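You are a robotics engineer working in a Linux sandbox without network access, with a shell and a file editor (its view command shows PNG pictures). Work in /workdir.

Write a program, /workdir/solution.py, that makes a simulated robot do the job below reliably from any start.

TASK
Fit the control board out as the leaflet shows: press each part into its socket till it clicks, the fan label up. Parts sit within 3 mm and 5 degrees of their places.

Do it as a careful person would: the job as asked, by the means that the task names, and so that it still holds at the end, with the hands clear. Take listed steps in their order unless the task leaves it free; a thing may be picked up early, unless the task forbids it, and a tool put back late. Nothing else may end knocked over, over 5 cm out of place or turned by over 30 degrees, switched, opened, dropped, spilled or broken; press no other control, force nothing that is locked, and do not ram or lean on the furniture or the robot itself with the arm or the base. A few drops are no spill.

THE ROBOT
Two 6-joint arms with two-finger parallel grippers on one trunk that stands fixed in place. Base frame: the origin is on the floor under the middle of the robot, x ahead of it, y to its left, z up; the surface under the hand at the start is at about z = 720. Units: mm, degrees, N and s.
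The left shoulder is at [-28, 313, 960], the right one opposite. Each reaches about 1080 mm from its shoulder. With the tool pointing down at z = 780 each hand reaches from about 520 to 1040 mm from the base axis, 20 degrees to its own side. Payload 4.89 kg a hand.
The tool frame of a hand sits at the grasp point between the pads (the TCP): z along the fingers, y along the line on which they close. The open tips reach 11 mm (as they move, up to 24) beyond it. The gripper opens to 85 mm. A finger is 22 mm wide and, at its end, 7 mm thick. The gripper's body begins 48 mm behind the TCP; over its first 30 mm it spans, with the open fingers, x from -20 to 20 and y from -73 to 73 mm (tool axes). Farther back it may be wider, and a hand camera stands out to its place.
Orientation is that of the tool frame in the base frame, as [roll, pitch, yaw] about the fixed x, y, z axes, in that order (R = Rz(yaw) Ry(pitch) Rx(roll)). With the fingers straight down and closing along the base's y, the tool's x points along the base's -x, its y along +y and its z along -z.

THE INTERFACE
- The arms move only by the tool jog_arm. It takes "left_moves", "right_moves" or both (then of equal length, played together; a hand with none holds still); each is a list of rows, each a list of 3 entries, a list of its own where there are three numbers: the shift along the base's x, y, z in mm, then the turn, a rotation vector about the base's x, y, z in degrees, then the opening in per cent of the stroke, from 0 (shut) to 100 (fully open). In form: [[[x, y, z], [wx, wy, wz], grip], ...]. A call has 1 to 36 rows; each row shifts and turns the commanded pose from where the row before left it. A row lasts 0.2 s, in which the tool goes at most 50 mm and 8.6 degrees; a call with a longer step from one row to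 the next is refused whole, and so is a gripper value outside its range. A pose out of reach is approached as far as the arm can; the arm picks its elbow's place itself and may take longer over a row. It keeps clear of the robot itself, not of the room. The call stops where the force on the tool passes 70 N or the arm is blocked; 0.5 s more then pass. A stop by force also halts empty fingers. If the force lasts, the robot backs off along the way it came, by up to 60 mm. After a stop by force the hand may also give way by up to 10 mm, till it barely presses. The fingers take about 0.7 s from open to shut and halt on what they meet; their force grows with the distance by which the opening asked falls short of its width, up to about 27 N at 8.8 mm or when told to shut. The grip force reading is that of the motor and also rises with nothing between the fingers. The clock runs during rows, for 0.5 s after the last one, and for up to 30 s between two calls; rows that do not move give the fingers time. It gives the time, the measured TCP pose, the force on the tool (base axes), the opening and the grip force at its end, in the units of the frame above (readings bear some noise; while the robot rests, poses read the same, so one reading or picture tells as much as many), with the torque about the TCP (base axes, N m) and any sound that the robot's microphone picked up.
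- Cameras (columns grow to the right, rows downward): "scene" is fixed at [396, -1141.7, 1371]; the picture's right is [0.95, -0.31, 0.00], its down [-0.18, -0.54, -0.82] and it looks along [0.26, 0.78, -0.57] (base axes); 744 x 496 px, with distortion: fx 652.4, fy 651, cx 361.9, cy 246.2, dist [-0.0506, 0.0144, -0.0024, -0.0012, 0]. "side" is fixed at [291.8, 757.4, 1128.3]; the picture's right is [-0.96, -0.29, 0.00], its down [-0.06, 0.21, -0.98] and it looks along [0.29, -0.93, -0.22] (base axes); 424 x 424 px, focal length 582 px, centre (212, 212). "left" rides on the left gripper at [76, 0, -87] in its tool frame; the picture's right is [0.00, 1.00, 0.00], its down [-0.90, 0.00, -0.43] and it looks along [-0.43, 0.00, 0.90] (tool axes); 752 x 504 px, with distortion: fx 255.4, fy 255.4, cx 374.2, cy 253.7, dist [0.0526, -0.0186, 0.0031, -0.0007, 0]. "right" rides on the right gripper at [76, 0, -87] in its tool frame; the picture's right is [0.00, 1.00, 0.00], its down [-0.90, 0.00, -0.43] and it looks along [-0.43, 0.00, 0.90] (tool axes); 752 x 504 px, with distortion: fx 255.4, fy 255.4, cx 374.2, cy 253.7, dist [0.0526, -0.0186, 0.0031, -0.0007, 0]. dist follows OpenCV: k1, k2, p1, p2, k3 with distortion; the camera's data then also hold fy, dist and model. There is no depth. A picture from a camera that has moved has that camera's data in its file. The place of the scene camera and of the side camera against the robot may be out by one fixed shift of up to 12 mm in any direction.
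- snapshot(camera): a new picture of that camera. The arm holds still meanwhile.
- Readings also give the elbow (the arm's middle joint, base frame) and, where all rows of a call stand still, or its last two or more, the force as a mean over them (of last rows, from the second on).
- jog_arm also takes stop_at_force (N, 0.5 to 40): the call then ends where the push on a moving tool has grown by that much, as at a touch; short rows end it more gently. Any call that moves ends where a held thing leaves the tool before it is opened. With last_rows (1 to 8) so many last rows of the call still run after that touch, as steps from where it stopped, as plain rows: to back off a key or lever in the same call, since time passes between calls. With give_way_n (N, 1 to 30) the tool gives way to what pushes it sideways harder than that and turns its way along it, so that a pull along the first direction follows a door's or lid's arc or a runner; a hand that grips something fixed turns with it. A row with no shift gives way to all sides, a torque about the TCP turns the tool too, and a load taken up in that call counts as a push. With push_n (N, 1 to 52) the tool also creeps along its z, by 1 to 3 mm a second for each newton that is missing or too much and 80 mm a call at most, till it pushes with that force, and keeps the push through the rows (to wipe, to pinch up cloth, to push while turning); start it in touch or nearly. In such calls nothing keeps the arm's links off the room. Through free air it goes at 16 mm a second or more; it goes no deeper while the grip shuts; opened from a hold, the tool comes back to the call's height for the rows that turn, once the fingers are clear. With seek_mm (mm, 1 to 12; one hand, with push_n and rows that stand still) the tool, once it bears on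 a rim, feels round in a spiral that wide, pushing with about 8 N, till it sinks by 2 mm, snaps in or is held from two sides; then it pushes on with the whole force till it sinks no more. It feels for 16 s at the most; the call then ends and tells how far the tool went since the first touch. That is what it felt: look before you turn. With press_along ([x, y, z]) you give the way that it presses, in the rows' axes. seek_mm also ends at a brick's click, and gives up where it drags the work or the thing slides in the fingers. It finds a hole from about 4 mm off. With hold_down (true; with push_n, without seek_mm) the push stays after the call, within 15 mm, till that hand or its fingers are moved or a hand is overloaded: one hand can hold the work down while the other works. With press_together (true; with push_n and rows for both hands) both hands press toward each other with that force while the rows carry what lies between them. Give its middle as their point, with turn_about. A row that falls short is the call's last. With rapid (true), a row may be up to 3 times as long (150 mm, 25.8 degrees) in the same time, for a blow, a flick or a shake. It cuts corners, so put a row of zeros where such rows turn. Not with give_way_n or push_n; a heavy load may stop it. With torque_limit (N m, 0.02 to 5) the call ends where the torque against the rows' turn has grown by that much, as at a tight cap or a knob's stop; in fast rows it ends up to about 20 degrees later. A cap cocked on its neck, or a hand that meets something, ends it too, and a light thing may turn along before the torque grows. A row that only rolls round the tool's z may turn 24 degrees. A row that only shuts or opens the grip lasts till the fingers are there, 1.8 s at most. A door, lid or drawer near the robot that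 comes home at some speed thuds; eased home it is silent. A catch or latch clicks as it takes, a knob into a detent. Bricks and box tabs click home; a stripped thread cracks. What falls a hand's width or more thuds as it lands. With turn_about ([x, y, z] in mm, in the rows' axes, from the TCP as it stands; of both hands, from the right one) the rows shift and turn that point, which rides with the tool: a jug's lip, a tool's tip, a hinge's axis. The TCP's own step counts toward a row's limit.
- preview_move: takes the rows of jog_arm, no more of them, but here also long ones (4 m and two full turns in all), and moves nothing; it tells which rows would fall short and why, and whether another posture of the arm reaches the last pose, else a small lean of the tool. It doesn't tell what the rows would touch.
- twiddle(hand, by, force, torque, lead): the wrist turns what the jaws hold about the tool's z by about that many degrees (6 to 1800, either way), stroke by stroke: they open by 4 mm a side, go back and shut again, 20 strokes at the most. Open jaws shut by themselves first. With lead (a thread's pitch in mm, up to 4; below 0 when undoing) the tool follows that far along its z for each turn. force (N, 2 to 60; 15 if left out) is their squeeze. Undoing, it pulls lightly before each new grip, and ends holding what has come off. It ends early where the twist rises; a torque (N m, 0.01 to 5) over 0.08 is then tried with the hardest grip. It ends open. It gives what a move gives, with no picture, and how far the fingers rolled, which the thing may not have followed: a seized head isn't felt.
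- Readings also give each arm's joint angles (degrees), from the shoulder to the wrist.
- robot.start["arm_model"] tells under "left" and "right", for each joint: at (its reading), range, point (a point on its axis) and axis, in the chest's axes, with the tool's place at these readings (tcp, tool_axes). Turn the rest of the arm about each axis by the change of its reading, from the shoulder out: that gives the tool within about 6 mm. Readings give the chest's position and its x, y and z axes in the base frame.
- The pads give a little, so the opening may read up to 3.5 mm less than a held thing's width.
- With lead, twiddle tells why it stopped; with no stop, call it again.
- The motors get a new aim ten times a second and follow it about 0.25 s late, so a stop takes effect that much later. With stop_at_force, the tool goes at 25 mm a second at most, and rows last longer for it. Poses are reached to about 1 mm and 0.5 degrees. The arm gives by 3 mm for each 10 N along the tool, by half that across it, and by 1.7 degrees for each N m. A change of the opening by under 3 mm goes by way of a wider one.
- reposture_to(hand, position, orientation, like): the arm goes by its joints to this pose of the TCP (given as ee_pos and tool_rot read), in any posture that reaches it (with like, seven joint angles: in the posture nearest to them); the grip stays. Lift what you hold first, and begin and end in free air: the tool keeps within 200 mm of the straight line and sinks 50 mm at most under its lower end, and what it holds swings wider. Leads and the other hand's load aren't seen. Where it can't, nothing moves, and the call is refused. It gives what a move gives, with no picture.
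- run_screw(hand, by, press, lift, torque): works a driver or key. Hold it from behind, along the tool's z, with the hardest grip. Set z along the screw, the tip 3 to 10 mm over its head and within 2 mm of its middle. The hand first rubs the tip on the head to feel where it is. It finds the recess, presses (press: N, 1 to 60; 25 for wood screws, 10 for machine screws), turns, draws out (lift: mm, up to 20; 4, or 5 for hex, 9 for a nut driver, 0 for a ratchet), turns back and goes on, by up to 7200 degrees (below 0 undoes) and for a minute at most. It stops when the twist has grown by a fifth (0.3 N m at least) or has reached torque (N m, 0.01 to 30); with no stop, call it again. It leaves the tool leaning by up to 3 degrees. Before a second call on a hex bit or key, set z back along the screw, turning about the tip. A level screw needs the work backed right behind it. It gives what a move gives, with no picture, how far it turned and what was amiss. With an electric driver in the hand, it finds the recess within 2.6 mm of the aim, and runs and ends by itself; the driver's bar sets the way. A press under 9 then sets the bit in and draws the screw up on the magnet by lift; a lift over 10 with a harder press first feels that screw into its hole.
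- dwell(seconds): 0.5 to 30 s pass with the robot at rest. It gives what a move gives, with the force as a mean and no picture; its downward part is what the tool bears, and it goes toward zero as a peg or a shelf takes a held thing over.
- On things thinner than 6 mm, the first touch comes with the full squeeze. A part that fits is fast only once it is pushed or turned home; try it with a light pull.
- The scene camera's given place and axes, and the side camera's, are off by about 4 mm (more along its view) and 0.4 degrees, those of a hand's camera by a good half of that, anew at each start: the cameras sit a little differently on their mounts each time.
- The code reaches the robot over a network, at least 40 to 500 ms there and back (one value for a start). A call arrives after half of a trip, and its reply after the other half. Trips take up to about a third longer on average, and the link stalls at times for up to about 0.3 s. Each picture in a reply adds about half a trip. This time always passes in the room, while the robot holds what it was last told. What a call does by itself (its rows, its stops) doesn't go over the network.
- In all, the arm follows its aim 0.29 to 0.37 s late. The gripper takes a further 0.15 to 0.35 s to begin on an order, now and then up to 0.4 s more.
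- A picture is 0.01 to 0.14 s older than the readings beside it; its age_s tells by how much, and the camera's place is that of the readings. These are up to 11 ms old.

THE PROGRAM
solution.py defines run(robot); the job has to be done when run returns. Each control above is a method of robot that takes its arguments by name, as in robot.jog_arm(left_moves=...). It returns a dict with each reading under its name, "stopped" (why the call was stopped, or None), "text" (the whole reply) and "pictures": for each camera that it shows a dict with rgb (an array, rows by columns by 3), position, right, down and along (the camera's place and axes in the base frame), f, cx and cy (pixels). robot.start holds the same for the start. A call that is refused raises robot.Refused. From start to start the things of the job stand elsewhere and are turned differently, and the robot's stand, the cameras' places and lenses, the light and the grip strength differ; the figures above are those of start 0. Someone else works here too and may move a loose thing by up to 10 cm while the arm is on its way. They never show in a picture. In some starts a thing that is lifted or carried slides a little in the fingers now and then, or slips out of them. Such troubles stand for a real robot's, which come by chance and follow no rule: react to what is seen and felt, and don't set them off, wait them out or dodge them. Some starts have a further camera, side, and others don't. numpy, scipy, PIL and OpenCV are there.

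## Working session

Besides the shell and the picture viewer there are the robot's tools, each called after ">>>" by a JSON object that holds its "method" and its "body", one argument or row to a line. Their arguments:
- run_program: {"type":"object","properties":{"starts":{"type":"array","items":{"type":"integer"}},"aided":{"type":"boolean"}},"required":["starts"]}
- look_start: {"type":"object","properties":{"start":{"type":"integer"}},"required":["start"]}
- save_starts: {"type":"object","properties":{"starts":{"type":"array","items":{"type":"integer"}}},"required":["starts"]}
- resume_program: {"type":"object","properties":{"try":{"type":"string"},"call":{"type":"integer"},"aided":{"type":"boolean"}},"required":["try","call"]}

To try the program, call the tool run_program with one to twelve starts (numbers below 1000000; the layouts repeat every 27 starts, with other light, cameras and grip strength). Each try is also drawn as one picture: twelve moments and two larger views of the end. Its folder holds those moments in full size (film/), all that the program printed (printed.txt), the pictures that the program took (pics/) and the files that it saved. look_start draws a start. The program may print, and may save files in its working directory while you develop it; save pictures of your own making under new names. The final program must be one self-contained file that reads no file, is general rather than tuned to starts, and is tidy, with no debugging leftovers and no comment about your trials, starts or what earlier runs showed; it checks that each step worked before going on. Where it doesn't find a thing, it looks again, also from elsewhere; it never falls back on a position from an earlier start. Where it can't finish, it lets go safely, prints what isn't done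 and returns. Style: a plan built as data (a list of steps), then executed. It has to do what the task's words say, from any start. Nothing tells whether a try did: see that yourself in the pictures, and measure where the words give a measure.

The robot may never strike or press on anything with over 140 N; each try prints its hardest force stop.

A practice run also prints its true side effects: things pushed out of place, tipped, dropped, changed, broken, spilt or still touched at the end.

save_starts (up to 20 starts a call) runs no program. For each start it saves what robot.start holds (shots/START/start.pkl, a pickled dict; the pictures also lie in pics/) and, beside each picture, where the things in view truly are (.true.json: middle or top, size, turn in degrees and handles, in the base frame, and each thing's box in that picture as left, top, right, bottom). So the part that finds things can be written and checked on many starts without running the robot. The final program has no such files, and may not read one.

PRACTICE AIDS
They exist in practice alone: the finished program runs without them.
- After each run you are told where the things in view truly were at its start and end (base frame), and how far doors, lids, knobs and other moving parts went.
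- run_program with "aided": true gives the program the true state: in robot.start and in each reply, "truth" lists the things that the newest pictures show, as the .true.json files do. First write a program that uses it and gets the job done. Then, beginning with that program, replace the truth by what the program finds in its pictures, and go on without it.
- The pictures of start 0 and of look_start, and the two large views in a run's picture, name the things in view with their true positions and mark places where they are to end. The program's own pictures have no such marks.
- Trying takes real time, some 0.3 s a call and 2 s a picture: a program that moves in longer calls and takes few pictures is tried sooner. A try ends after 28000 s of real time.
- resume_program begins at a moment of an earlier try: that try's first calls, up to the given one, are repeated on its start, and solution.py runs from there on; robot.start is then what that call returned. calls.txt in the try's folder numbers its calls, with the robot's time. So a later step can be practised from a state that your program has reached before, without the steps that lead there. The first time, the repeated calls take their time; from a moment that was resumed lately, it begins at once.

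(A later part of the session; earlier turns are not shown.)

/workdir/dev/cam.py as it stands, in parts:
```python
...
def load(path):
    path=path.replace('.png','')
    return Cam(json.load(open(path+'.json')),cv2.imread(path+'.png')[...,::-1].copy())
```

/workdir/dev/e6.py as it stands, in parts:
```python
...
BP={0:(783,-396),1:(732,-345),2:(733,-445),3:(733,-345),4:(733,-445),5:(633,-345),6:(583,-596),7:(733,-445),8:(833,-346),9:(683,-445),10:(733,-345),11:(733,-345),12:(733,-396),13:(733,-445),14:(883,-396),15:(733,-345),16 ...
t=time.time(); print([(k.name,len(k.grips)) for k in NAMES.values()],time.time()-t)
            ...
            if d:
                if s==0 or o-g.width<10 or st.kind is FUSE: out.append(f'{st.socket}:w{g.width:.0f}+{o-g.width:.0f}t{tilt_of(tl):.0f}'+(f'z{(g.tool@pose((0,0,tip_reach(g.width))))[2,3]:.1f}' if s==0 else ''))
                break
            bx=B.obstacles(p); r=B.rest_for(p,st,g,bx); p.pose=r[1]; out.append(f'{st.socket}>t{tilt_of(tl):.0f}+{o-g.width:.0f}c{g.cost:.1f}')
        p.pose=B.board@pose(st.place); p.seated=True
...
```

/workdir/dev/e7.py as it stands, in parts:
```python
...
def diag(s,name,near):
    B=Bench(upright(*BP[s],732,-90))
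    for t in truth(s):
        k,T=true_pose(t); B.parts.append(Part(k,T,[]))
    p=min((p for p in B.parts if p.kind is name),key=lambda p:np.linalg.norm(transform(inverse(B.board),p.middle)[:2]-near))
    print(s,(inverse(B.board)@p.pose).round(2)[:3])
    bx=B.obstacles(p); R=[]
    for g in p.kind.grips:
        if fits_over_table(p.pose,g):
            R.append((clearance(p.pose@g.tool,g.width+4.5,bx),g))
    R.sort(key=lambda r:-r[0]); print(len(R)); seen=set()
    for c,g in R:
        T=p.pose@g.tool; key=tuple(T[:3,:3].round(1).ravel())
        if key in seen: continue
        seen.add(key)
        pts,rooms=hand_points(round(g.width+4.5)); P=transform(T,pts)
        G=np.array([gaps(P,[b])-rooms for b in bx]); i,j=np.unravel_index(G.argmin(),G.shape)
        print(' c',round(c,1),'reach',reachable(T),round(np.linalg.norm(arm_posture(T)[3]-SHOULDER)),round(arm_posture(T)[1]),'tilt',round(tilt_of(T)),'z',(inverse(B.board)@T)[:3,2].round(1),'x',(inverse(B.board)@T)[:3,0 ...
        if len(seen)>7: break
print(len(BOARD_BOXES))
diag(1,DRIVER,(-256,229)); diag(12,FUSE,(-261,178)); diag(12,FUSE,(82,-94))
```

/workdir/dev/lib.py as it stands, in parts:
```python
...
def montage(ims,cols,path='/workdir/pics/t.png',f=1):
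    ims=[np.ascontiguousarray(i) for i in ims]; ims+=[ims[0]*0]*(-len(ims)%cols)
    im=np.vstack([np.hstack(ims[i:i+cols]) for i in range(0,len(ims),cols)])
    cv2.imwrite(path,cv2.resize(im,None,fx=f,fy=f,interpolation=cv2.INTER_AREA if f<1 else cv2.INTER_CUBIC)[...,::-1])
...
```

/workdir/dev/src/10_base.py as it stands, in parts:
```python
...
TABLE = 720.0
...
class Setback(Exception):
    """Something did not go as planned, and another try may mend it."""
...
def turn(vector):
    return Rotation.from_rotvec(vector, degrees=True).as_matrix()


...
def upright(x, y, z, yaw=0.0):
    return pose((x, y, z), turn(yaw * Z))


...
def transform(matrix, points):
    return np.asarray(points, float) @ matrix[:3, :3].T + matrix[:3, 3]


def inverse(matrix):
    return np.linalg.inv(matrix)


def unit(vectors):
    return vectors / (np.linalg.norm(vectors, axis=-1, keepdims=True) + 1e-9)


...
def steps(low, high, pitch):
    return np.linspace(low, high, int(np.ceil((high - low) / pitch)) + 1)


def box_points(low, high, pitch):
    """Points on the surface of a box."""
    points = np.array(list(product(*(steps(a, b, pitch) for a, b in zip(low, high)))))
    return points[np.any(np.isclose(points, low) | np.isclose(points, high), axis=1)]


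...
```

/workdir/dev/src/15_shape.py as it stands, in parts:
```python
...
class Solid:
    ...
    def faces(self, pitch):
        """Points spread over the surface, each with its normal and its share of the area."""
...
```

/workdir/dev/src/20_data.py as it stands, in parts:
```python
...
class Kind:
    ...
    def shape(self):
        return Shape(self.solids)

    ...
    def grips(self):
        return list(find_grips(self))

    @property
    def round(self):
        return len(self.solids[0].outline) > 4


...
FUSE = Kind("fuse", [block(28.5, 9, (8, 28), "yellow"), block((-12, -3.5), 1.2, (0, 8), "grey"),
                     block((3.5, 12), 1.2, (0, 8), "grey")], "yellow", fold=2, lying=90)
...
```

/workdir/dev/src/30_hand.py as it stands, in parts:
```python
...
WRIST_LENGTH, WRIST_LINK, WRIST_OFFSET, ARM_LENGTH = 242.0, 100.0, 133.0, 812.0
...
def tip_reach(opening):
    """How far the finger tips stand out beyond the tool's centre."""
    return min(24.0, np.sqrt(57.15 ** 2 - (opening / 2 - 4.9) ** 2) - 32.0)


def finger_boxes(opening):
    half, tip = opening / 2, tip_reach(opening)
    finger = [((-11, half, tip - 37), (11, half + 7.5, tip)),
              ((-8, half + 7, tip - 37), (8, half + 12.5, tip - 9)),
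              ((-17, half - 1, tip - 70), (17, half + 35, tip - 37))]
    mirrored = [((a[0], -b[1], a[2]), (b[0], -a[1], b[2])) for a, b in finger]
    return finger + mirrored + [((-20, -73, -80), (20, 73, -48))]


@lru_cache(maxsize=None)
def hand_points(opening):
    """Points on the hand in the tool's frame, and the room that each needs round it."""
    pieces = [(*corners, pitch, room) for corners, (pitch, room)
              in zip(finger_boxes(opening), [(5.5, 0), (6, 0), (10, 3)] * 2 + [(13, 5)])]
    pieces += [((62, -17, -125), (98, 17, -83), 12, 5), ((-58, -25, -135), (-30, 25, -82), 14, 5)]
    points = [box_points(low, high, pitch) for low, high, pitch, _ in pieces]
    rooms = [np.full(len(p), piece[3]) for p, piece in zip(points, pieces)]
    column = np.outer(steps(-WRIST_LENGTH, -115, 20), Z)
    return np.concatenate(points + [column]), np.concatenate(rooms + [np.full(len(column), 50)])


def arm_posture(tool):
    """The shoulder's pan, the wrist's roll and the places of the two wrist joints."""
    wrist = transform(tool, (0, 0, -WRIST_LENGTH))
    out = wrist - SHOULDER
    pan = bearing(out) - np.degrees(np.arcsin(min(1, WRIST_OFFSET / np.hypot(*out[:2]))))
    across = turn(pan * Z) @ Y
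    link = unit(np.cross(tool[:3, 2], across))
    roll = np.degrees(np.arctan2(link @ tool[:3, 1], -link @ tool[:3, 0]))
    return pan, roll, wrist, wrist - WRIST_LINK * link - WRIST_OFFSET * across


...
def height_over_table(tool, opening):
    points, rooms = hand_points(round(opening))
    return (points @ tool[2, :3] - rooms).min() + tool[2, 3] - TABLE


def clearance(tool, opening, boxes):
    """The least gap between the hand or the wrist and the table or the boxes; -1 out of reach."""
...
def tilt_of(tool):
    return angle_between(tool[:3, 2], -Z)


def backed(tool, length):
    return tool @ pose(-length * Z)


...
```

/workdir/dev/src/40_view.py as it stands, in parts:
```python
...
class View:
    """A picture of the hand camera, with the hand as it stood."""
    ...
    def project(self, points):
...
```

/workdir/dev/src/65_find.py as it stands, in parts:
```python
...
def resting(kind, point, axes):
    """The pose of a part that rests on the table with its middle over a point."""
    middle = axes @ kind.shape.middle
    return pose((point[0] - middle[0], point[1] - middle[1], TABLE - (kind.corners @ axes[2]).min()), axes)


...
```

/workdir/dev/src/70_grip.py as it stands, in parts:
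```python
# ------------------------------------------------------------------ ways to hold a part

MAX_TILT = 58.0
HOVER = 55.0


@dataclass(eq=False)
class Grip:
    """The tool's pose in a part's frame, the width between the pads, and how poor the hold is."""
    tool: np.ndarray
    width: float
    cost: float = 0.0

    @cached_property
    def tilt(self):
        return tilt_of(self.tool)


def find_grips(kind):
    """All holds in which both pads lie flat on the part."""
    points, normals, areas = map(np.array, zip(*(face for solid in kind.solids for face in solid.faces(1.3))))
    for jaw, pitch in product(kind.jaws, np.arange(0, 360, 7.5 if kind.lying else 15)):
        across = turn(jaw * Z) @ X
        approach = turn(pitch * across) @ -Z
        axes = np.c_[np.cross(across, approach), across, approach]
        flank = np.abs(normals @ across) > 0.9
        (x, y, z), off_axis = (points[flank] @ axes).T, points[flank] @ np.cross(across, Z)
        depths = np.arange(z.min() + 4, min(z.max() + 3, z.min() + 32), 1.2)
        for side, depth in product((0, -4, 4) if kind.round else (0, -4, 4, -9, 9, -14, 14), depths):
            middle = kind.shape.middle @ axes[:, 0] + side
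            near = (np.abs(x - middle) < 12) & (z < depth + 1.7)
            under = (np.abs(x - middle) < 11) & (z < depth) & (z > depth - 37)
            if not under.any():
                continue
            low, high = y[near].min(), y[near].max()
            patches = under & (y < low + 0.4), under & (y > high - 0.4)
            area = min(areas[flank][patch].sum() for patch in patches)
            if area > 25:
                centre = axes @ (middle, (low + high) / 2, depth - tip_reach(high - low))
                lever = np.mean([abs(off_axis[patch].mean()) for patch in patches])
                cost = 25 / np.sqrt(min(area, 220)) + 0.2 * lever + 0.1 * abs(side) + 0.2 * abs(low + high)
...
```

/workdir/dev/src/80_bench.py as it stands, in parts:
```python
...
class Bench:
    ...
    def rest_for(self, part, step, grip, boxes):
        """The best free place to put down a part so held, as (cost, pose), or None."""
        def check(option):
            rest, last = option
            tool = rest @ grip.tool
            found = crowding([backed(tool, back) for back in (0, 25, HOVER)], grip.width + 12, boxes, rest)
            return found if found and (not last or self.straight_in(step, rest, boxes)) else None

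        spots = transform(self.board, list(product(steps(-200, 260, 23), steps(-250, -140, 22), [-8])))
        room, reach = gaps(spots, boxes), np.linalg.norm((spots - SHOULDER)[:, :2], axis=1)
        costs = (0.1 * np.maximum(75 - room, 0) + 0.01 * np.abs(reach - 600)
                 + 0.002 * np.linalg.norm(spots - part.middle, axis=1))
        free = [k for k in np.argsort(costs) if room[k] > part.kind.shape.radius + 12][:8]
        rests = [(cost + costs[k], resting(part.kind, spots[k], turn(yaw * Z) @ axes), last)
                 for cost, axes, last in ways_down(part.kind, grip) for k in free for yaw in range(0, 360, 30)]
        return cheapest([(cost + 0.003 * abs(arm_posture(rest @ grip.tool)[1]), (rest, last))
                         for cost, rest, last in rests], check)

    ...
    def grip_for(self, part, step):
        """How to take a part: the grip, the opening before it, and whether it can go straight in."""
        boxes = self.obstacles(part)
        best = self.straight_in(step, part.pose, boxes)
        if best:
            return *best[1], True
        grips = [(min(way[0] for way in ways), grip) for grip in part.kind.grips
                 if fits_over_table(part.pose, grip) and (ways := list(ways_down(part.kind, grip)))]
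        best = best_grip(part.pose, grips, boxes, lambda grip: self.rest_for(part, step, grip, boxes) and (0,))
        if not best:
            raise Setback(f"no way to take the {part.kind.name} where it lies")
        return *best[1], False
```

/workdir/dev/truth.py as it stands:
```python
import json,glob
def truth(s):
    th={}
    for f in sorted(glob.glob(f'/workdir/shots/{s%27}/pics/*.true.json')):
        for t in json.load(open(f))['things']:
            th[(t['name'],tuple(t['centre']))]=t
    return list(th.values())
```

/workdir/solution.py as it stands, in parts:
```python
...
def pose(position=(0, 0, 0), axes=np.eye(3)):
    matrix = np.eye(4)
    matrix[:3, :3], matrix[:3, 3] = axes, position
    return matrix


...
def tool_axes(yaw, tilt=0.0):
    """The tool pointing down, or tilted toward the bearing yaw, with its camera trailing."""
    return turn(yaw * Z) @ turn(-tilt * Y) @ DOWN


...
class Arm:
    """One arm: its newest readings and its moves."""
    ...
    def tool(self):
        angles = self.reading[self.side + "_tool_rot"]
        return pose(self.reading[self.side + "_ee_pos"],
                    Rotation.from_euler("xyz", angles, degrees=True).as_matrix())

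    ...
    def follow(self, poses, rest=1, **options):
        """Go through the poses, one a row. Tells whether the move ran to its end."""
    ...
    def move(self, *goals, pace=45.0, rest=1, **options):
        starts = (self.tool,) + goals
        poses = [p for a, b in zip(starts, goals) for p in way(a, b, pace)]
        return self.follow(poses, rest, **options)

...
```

```bash
cd /workdir/dev; sed -i 's/if fits_over_table(p.pose,g):/if fits_over_table(p.pose,g) and reachable(p.pose@g.tool):/; s/diag(12,FUSE,(82,-94))/diag(11,FUSE,(-261,130))/' e7.py; python3 e7.py | sed 's/np.float64//g'; cat > e9.py <<'EOF'
from lib import *
exec(open('e6.py').read().split('\n')[2])
for s in range(27):
    b=upright(*BP[s],732,-90)
    print(s,[(t['name'].split()[-1],*transform(inverse(b),t['centre'])[:2].round().astype(int).tolist(),round(np.hypot(t['centre'][0]-60,t['centre'][1]+420))) for t in truth(s) if transform(inverse(b),t['centre'])[1]>140 or np.hypot(t['centre'][0]-60,t['centre'][1]+420)>880])
EOF
python3 e9.py
```

```text
22
1 [[  -0.98   -0.17    0.   -256.  ]
 [   0.17   -0.98    0.    229.  ]
 [   0.      0.      1.    -12.  ]]
232
 c -8.9 reach True 724 20 tilt 45 z [ 0.1  0.7 -0.7] x [-0.1 -0.7 -0.7] box 28 -8.9 pt [-17. -47. -13.] cost 5.3 [(-7.4), (3.1), (21.1)]
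 c -8.9 reach True 724 -160 tilt 45 z [ 0.1  0.7 -0.7] x [0.1 0.7 0.7] box 28 -8.9 pt [ 17.  47. -13.] cost 5.3 [(-7.4), (3.1), (21.1)]
 c -9.0 reach True 741 23 tilt 30 z [ 0.1  0.5 -0.9] x [-0.2 -0.9 -0.5] box 28 -9.0 pt [-17. -47. -13.] cost 6.2 [(-7.9), (-2.3), (19.9)]
 c -9.0 reach True 741 -157 tilt 30 z [ 0.1  0.5 -0.9] x [0.2 0.9 0.5] box 28 -9.0 pt [ 17.  47. -13.] cost 6.2 [(-7.9), (-2.3), (19.9)]
 c -13.3 reach True 786 23 tilt 15 z [ 0.   0.3 -1. ] x [-0.2 -1.  -0.3] box 28 -13.3 pt [-20. -49. -48.] cost 6.3 [(-10.2), (-9.5), (4.2)]
 c -13.3 reach True 786 -157 tilt 15 z [ 0.   0.3 -1. ] x [0.2 1.  0.3] box 28 -13.3 pt [ 20.  49. -48.] cost 6.3 [(-10.2), (-9.5), (4.2)]
 c -40.0 reach True 795 -73 tilt 30 z [-0.5  0.1 -0.9] x [ 0.9 -0.2 -0.5] box 28 -40.0 pt [ 20. -73. -80.] cost 5.5 [(-45.9), (-53.8), (-56.6)]
 c -40.0 reach True 795 107 tilt 30 z [-0.5  0.1 -0.9] x [-0.9  0.2  0.5] box 28 -40.0 pt [-58.  25. -82.] cost 5.5 [(-45.9), (-53.8), (-56.6)]
12 [[  -0.97    0.     -0.24 -257.61]
 [  -0.24   -0.      0.97  164.42]
 [   0.      1.      0.     -8.  ]]
76
 c -7.4 reach True 642 -4 tilt 45 z [-0.2  0.7 -0.7] x [ 0.2 -0.7 -0.7] box 28 -7.4 pt [-17. -52. -13.] cost 6.2 [(4.0), (10.7), (24.1)]
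 c -9.3 reach True 652 -4 tilt 38 z [-0.1  0.6 -0.8] x [ 0.2 -0.8 -0.6] box 28 -9.3 pt [-17. -52. -13.] cost 5.5 [(1.6), (10.9), (23.0)]
 c -10.2 reach True 671 -4 tilt 30 z [-0.1  0.5 -0.9] x [ 0.2 -0.8 -0.5] box 28 -10.2 pt [-17. -52. -13.] cost 5.2 [(-3.8), (9.8), (20.6)]
 c -10.4 reach True 721 -4 tilt 15 z [-0.1  0.3 -1. ] x [ 0.2 -0.9 -0.3] box 28 -10.4 pt [ -8. -52. -13.] cost 4.3 [(-9.1), (-2.2), (16.7)]
 c -10.6 reach True 696 -4 tilt 23 z [-0.1  0.4 -0.9] x [ 0.2 -0.9 -0.4] box 28 -10.6 pt [ -8. -52. -13.] cost 4.4 [(-9.9), (2.1), (18.4)]
 c -11.3 reach True 744 -4 tilt 8 z [-0.   0.1 -1. ] x [ 0.2 -1.  -0.1] box 28 -11.3 pt [ -8. -52. -13.] cost 5.8 [(-9.6), (-3.4), (13.0)]
 c -16.7 reach True 779 -4 tilt 0 z [-0.  0. -1.] x [ 0.2 -1.  -0. ] box 28 -16.7 pt [-20. -73. -48.] cost 5.3 [(-10.7), (-8.0), (2.3)]
11 [[   0.47   -0.      0.88 -272.36]
 [   0.88    0.     -0.47  141.57]
 [   0.      1.      0.     -8.  ]]
212
 c 1.5 reach True 800 134 tilt 8 z [ 0.1 -0.1 -1. ] x [-0.9  0.5 -0.1] box 28 1.5 pt [-20.  73. -48.] cost 5.8 [(2.9), (7.5), (18.7)]
 c 1.5 reach True 800 -46 tilt 8 z [ 0.1 -0.1 -1. ] x [ 0.9 -0.5  0.1] box 28 1.5 pt [ 20. -73. -48.] cost 5.8 [(2.9), (7.5), (18.7)]
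 c -0.4 reach True 666 128 tilt 30 z [-0.4  0.2 -0.9] x [-0.8  0.4  0.5] box 28 -0.4 pt [  0.  52. -13.] cost 5.7 [(6.1), (15.6), (32.8)]
 c -0.4 reach True 666 -52 tilt 30 z [-0.4  0.2 -0.9] x [ 0.8 -0.4 -0.5] box 28 -0.4 pt [  0. -52. -13.] cost 5.7 [(6.1), (15.6), (32.8)]
 c -0.6 reach True 653 129 tilt 38 z [-0.5  0.3 -0.8] x [-0.7  0.4  0.6] box 28 -0.6 pt [  8.  52. -13.] cost 4.6 [(6.9), (17.2), (34.1)]
 c -0.6 reach True 653 -51 tilt 38 z [-0.5  0.3 -0.8] x [ 0.7 -0.4 -0.6] box 28 -0.6 pt [ -8. -52. -13.] cost 4.6 [(6.9), (17.2), (34.1)]
 c -1.2 reach True 641 130 tilt 45 z [-0.6  0.3 -0.7] x [-0.6  0.3  0.7] box 28 -1.2 pt [-17.  52. -13.] cost 4.8 [(6.5), (16.8), (28.2)]
 c -1.7 reach True 643 -50 tilt 45 z [-0.6  0.3 -0.7] x [ 0.6 -0.3 -0.7] box 28 -1.7 pt [ 17. -52. -13.] cost 5.3 [(2.0), (12.1), (30.3)]
0 []
1 [('driver', -256, 229, 960), ('fan', 301, 168, 870)]
2 []
3 []
4 []
5 [('fuse', -265, 145, 794)]
6 [('fuse', -282, 162, 693)]
7 []
8 [('relay', -308, 132, 982), ('plug', 271, 126, 920)]
9 [('fuse', -285, 142, 808)]
10 []
11 []
12 [('fuse', -261, 178, 897)]
13 []
14 [('driver', -308, 9, 896), ('relay', -49, 108, 934), ('plug', 308, 49, 917), ('fuse', -117, 108, 942), ('module', 162, 100, 933)]
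15 []
16 [('module', -297, 204, 887)]
17 []
18 [('fuse', -290, 147, 814)]
19 []
20 [('relay', 62, 114, 887), ('fuse', -269, 110, 948), ('module', -113, 103, 896)]
21 [('driver', -256, 150, 917)]
22 []
23 [('driver', -322, 140, 802)]
24 []
25 [('fuse', -263, 165, 886)]
26 []
```

```bash
cd /workdir/dev; cat > t_hand.py <<'EOF'
def run(robot):
    import pickle
    left=Arm(robot,'left'); arm=Arm(robot,'right')
    left.follow([pose(left.tool[:3,3]+(np.array([450,250,1080])-left.tool[:3,3])*k/10,left.tool[:3,:3]) for k in range(1,11)])
    out=[]
    for yaw,o in ((72,33),(72,63),(162,33),(-18,33)):
        arm.opening=o
        arm.move(pose((480,-820,1080),tool_axes(yaw if yaw<100 else yaw-180)),rest=3)
        out.append((robot.snapshot(camera='scene')['pictures']['scene'],robot.snapshot(camera='right')['pictures']['right'],arm.tool,arm.width))
    pickle.dump(out,open('hand.pkl','wb'))
EOF
cat src/*.py t_hand.py > ../solution.py
```

```text
(no output)
```

>>> {"method": "run_program", "body": {
  "starts": [0]
}}

```text
start 0: the program ran to its end; ended at 17 s after 13 calls; force stops 0; side effects: none; picture: runs/013_start0/film.png
truly, at the start (base frame, mm): controller module middle [632.0, -455.0, 729.0], turned 55.0 degrees; motor driver middle [636.0, -92.0, 731.0], turned 78.0 degrees; motor driver middle [881.0, -109.0, 731.0], turned 84.0 degrees; motor driver middle [887.0, -367.0, 731.0], turned -78.0 degrees; relay middle [565.0, -273.0, 732.0], turned 118.0 degrees; relay middle [662.0, -313.0, 732.0], turned -38.0 degrees; terminal plug middle [731.0, -618.0, 731.0], turned 147.0 degrees; terminal plug middle [641.0, -381.0, 731.0], turned -29.0 degrees; terminal plug middle [687.0, -575.0, 731.0], turned -123.0 degrees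; fuse middle [558.0, -429.0, 724.0], turned -42.0 degrees; fuse middle [546.0, -184.0, 724.0], turned 78.0 degrees; display module middle [669.0, -179.0, 729.0], turned -174.0 degrees; radio module middle [734.0, -178.0, 729.0], turned 164.0 degrees; buzzer middle [844.0, -739.0, 730.0], turned 137.0 degrees; push-on knob middle [807.0, -206.0, 728.0], turned 45.0 degrees; cooling fan middle [808.0, -590.0, 727.0], turned -141.0 degrees
truly, at the end (base frame, mm): controller module middle [632.0, -455.0, 729.0], turned 55.0 degrees; motor driver middle [636.0, -92.0, 731.0], turned 78.0 degrees; motor driver middle [881.0, -109.0, 731.0], turned 84.0 degrees; motor driver middle [887.0, -367.0, 731.0], turned -78.0 degrees; relay middle [565.0, -273.0, 732.0], turned 118.0 degrees; relay middle [662.0, -313.0, 732.0], turned -38.0 degrees; terminal plug middle [731.0, -618.0, 731.0], turned 147.0 degrees; terminal plug middle [641.0, -381.0, 731.0], turned -29.0 degrees; terminal plug middle [687.0, -575.0, 731.0], turned -123.0 degrees; fuse middle [558.0, -429.0, 724.0], turned -42.0 degrees; fuse middle [546.0, -184.0, 724.0], turned 78.0 degrees; display module middle [669.0, -179.0, 729.0], turned -174.0 degrees; radio module middle [734.0, -178.0, 729.0], turned 164.0 degrees; buzzer middle [844.0, -739.0, 730.0], turned 137.0 degrees; push-on knob middle [807.0, -206.0, 728.0], turned 45.0 degrees; cooling fan middle [808.0, -590.0, 727.0], turned -141.0 degrees
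```

```bash
cd /workdir/dev; cat > e7.py <<'EOF'
from lib import *
H=pickle.load(open('../runs/013_start0/hand.pkl','rb'))
def fb(opening):
    half, tip = opening / 2, tip_reach(opening)
    finger = [((-11, half, tip - 38), (11, half + 7.5, tip)),
              ((-8, half + 7, tip - 38), (8, half + 12.5, tip - 9)),
              ((-14, half - 1, tip - 45), (14, half + 22, tip - 35)),
              ((-19, half - 1, tip - 58), (19, half + 32, tip - 43)),
              ((-19, half - 1, tip - 78), (19, half / 2 + 50, tip - 58))]
    mirrored = [((a[0], -b[1], a[2]), (b[0], -a[1], b[2])) for a, b in finger]
    return finger + mirrored + [((-20, -68, -95), (20, 68, tip - 78)),((62, -17, -125), (98, 17, -83)),((-58, -25, -135), (-30, 25, -82))]
ims=[]
for sc,rp,T,w in H[:3]:
    v=View(sc,T,w,np.zeros(6),(160,160,160)); c=v.project(transform(T,(0,0,-50))); f=3.0
    im=cv2.warpAffine(v.rgb,np.array([[f,0,300-c[0]*f],[0,f,330-c[1]*f]]),(600,660),flags=cv2.INTER_CUBIC); im=(255*(im/255.)**.6).astype(np.uint8)
    for lo,hi in fb(w):
        o=(v.project(transform(T,box_points(lo,hi,200)))-c)*f+(300,330)
        cv2.polylines(im,[cv2.convexHull(o.round().astype(np.int32))],True,(255,0,255))
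    ims.append(im)
montage(ims,3)
EOF
python3 e7.py
```

```text
(no output)
```

View /workdir/pics/t.png

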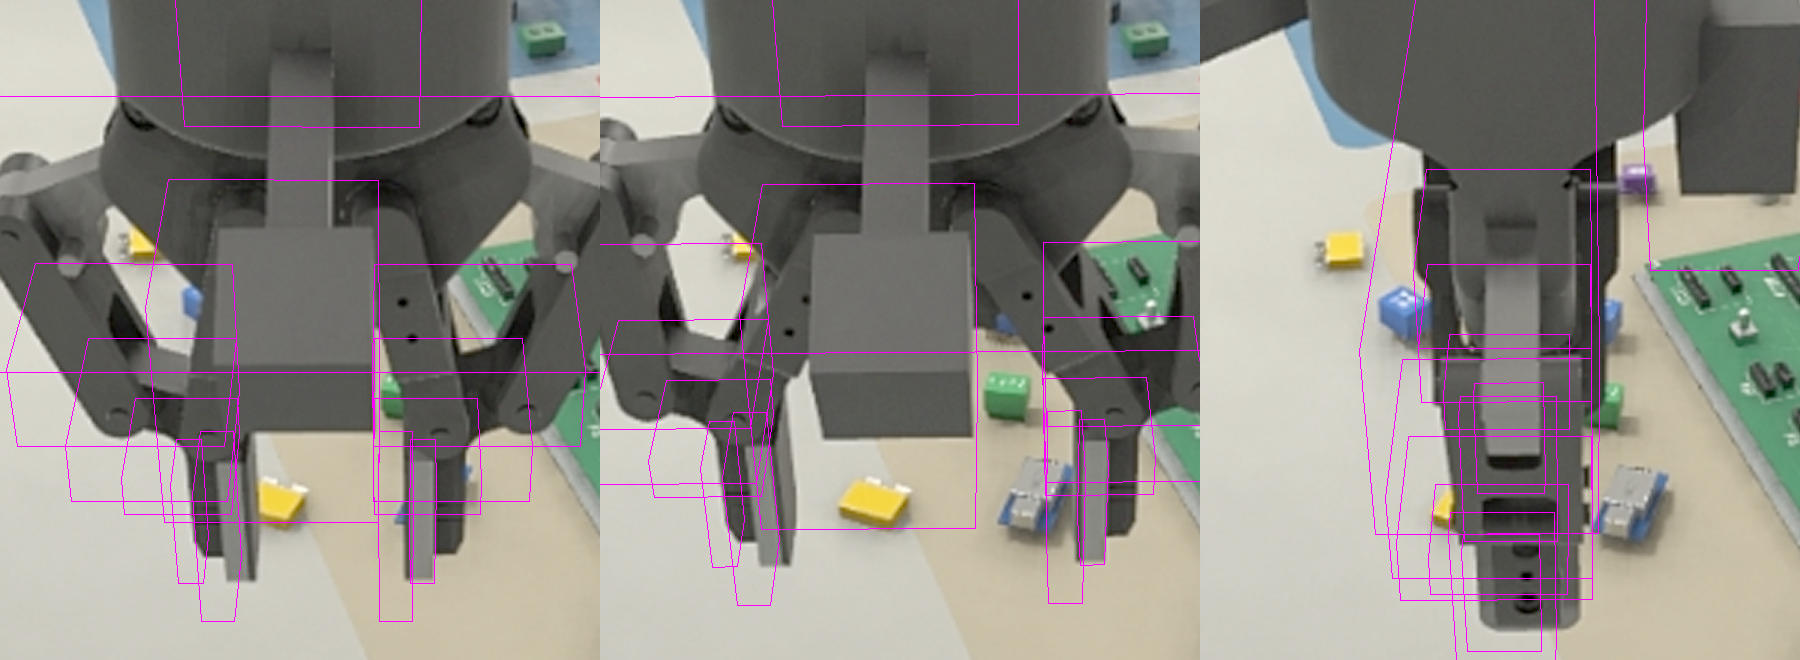

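```bash
cd /workdir/dev; python3 - <<'EOF'
s=open('src/30_hand.py').read()
i=s.index("def finger_boxes"); j=s.index("def arm_posture")
s=s[:i]+'''def finger_boxes(opening):
    """Each finger with its links, as the corners of boxes in the tool's frame."""
    half, tip = opening / 2, tip_reach(opening)
    finger = [((-11, half, tip - 38), (11, half + 7.5, tip)),
              ((-8, half + 7, tip - 38), (8, half + 12.5, tip - 9)),
              ((-14, half - 1, tip - 45), (14, half + 22, tip - 35)),
              ((-19, half - 1, tip - 58), (19, half + 32, tip - 43)),
              ((-19, half - 1, tip - 78), (19, half / 2 + 50, tip - 58))]
    return finger + [((a[0], -b[1], a[2]), (b[0], -a[1], b[2])) for a, b in finger]


@lru_cache(maxsize=None)
def hand_points(opening):
    """Points on the hand in the tool's frame, and the room that each needs round it."""
    pieces = [(*corners, pitch, room) for corners, (pitch, room)
              in zip(finger_boxes(opening), [(5.5, 0), (7, 0), (12, 1), (14, 2), (20, 2)] * 2)]
    pieces += [((-20, -68, -95), (20, 68, -55), 23, 3),
               ((62, -17, -125), (98, 17, -83), 14, 5), ((-58, -25, -135), (-30, 25, -82), 18, 5)]
    points = [box_points(low, high, pitch) for low, high, pitch, _ in pieces]
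    rooms = [np.full(len(p), piece[3]) for p, piece in zip(points, pieces)]
    column = np.outer(steps(-WRIST_LENGTH, -115, 20), Z)
    return np.concatenate(points + [column]), np.concatenate(rooms + [np.full(len(column), 50)])


'''+s[j:]
open('src/30_hand.py','w').write(s)

open('src/70_grip.py','w').write('''# ------------------------------------------------------------------ ways to hold a part

MAX_TILT = 58.0
HOVER = 55.0


@dataclass(eq=False)
class Grip:
    """The tool's pose in a part's frame, the width between the pads, and how poor the hold is."""
    tool: np.ndarray
    width: float
    cost: float
    flat: bool

    @cached_property
    def tilt(self):
        return tilt_of(self.tool)


def find_grips(kind, across, approach, flat):
    """The holds with the jaws closing across one direction: flat on two faces, or on whatever stands out."""
    points, normals, areas = kind.surface
    touched = np.abs(normals @ across) > (0.9 if flat else 0.1)
    axes = np.c_[np.cross(across, approach), across, approach]
    (x, y, z), off_axis = (points[touched] @ axes).T, points[touched] @ np.cross(across, Z)
    depths = np.arange(z.min() + 4, min(z.max() + 3, z.min() + 32), 1.2)
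    for side, depth in product((0, -4, 4, -9, 9), depths):
        middle = kind.shape.middle @ axes[:, 0] + side
        near = (np.abs(x - middle) < 12) & (z < depth + 1.7)
        under = (np.abs(x - middle) < (11 if flat else 9)) & (z < depth) & (z > depth - 37)
        if not under.any():
            continue
        low, high, give = y[near].min(), y[near].max(), 0.4 if flat else 1.0
        patches = under & (y < low + give), under & (y > high - give)
        area = min(areas[touched][patch].sum() for patch in patches)
        if area > (25 if flat else 8):
            centre = axes @ (middle, (low + high) / 2, depth - tip_reach(high - low))
            if flat:
                off = 0.2 * np.mean([abs(off_axis[patch].mean()) for patch in patches]) + 0.2 * abs(low + high)
            else:
                off = 0.2 * abs(x[patches[0]].mean() - x[patches[1]].mean())
            yield Grip(pose(centre, axes), high - low, 25 / np.sqrt(min(area, 220)) + 0.1 * abs(side) + off, flat)


def flat_grips(kind):
    acrosses = [turn(jaw * Z) @ X for jaw in kind.jaws]
    return [grip for across, pitch in product(acrosses, np.arange(0, 360, 7.5 if kind.lying else 15))
            for grip in find_grips(kind, across, turn(pitch * across) @ -Z, True)]


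def pinches(kind, where):
    """Holds from all round, good enough to lift a part out of a tight spot as it lies."""
    tools = [where[:3, :3].T @ tool_axes(yaw, tilt) for yaw, tilt in product(range(0, 360, 10), range(-45, 46, 15))]
    return [grip for axes in tools for grip in find_grips(kind, axes[:, 1], axes[:, 2], False)]


def cheapest(options, check):
    """Of (cost, option) pairs, what check makes of the best; it gives (added cost, result) or None."""
    best = None
    for cost, option in sorted(options, key=lambda pair: pair[0]):
        if best and cost >= best[0]:
            break
        found = check(option)
        if found and (not best or cost + found[0] < best[0]):
            best = cost + found[0], found[1]
    return best


def crowding(tools, opening, boxes, result):
    """The cost of the hand's being short of room in some poses, with a result; None if it has none."""
    gap = np.inf
    for tool in tools:
        gap = min(gap, clearance(tool, opening, boxes))
        if gap < 0.8:
            return None
    return 0.6 * max(0.0, 3.5 - gap), result


def fits_over_table(where, grip):
    tool = where @ grip.tool
    return -tool[2, 2] > np.cos(np.radians(MAX_TILT)) and height_over_table(tool, grip.width) > 0.8


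def best_grip(where, grips, boxes, onward):
    """Of (cost, grip) pairs, the best for a part in a pose, and the opening before it.

    onward gives the cost of going on with a grip, or None where there is no way.
    """
    def check(grip):
        tools = [backed(where @ grip.tool, back) for back in (0, 12, 28, HOVER)]
        if not crowding(tools, grip.width + 4.5, boxes, None):
            return None
        plays = [(0, 13), (0.7, 7), (2.5, 4.5)]
        (cost, play), further = cheapest(plays, lambda p: crowding(tools, grip.width + p, boxes, p)), onward(grip)
        return further and (cost + further[0], (grip, grip.width + play))

    def effort(tool):
        return 0.05 * tilt_of(tool) + 0.003 * abs(arm_posture(tool)[1])

    return cheapest([(cost + grip.cost + effort(where @ grip.tool), grip)
                     for cost, grip in grips if fits_over_table(where, grip)], check)


def ways_down(kind, where, grip):
    """How a part taken from a pose can be put on the table: a cost, its axes, and whether it usually rests so."""
    if not grip.flat:
        yield 0, where[:3, :3], False
        return
    side = unit(np.cross(grip.tool[:3, 1], Z))
    for up in (side, -side) if kind.lying else (Z, side, -side):
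        axes = np.eye(3) if up is Z else np.array([np.cross(-Z, up), -Z, up])
        rest = resting(kind, (0, 0), axes)
        if fits_over_table(rest, grip):
            usual = up is Z or bool(kind.lying and abs(up[1]) > 0.9)
            height = transform(rest, kind.shape.middle)[2] - TABLE
            yield 12 * (not usual) + 0.05 * tilt_of(rest @ grip.tool) + 0.15 * height, axes, usual


''')
s=open('src/20_data.py').read()
s=s.replace("""        return list(find_grips(self))
""","""        return flat_grips(self)

    @cached_property
    def surface(self):
        return [np.array(column) for column in zip(*(face for solid in self.solids for face in solid.faces(1.3)))]
""")
open('src/20_data.py','w').write(s)
s=open('src/80_bench.py').read()
s=s.replace("for cost, axes, last in ways_down(part.kind, grip) for k in free for yaw in range(0, 360, 30)]","for cost, axes, last in ways_down(part.kind, part.pose, grip)\n                 for k in free for yaw in range(0, 360, 30)]")
i=s.index("        grips = [(min(way[0]")
s=s[:i]+'''        for flat in (True, False):
            grips = part.kind.grips if flat else pinches(part.kind, part.pose)
            costed = [(way[0], grip) for grip in grips if fits_over_table(part.pose, grip)
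                      for way in ways_down(part.kind, part.pose, grip)]
            best = best_grip(part.pose, costed, boxes, lambda grip: self.rest_for(part, step, grip, boxes) and (0,))
            if best:
                return *best[1], False
        raise Setback(f"no way to take the {part.kind.name} where it lies")


'''
open('src/80_bench.py','w').write(s)
s=open('e6.py').read()
s=s.replace("c{g.cost:.1f}')","c{g.cost:.1f}'+('' if g.flat else f'PINCH w{g.width:.0f}'))").replace("elif","elif")
s=s.replace("if s==0 or o-g.width<10 or st.kind is FUSE:","if s==0 or o-g.width<10 or st.kind is FUSE or g.cost>4.5:")
open('e6.py','w').write(s)
EOF
(timeout 550 python3 e6.py 1 3 12 21 16 20 11 > /tmp/a.txt &  timeout 550 python3 e6.py 0 2 4 5 6 7 8 9 10 13 14 15 17 18 19 22 23 24 25 26 > /tmp/b.txt; wait); cat /tmp/a.txt /tmp/b.txt
```

```text
[('controller', 3982), ('motor driver', 2864), ('relay', 8588), ('terminal plug', 8414), ('fuse', 17512), ('display', 4832), ('radio', 2124), ('buzzer', 16704), ('knob', 15168), ('fan', 9472)] 5.899953603744507
1 12 J1>t30+13c5.1PINCH w23 F1>t0+13c2.6 F1:w28+13t38 F2:w28+13t38
3 101 F1>t1+13c3.9 F1:w28+13t38 F2>t8+13c3.4 F2:w28+13t38
12 13 F1>t45+13c8.1PINCH w34 F1:w28+13t48 F2>t15+13c5.9PINCH w21 F2:w28+13t38
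21 6 J1:w13+13t0 F1:w28+13t38 F2:w28+13t38
16 7 F1:w28+13t38 F2:w28+13t38
20 6 F1>t15+13c5.8PINCH w21 F1:w28+13t38 F2:w28+13t38
11 7 F1>t0+13c2.6 F1:w28+13t38 F2:w28+13t38
[('controller', 3982), ('motor driver', 2864), ('relay', 8588), ('terminal plug', 8414), ('fuse', 17512), ('display', 4832), ('radio', 2124), ('buzzer', 16704), ('knob', 15168), ('fan', 9472)] 5.8660101890563965
0 7 MCU:w20+13t0z12.0 J1:w20+13t0z11.2 J2:w20+13t0z11.2 J3:w20+13t0z11.2 K1:w19+13t0z10.8 K2:w19+13t0z13.2 M1:w16+13t0z10.2 M2:w16+13t0z11.4 M3:w16+13t0z11.4 F1:w28+13t38z16.9 F2:w28+13t38z17.7 LCD:w24+13t0z12.0 RF:w16+13t0z12.0 BZ:w22+13t0z8.0 the shaft:w19+13t0z3.9 the posts:w50+13t0z1.0
2 7 F1:w28+13t38 F2:w28+13t38
4 7 F1:w28+13t45 F2:w28+13t38
5 8 F1>t0+13c2.6 F1:w28+13t38 F2:w28+13t38
6 10 K2>t15+13c1.7 F1:w28+13t45 F2>t0+13c2.6 F2:w28+13t53
7 76 F1:w28+13t38 F2>t8+13c4.4 F2:w28+13t38
8 7 K2>t15+13c2.7 F1:w28+13t38 F2:w28+13t38
9 8 F1:w28+13t38 F2>t0+13c2.6 F2:w28+13t38
10 6 F1:w28+13t45 F2:w28+13t38
13 34 F1>t0+13c3.4 F1:w28+13t38 F2:w28+13t38
14 133 K1>t15+13c1.7 F1>t0+13c2.6 F1:w28+13t38 F2>t8+13c3.7 F2:w28+13t38 LCD>t15+13c3.1
15 7 F1:w28+13t38 F2:w28+13t38
17 6 F1:w28+13t45 F2:w28+13t38
18 7 F1>t0+13c2.6 F1:w28+13t38 F2>t0+13c2.6 F2:w28+13t38
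19 6 F1:w28+13t45 F2:w28+13t38
22 7 F1:w28+13t38 F2>t0+13c2.6 F2:w28+13t38
23 7 F1>t0+13c2.6 F1:w28+13t38 F2:w28+13t45
24 38 F1>t0+13c2.9 F1:w28+13t38 F2:w28+13t38
25 49 F1>t0+13c3.4 F1:w28+13t38 F2>t0+13c2.6 F2:w28+13t38
26 5 F1:w28+13t38 F2:w28+13t38
```

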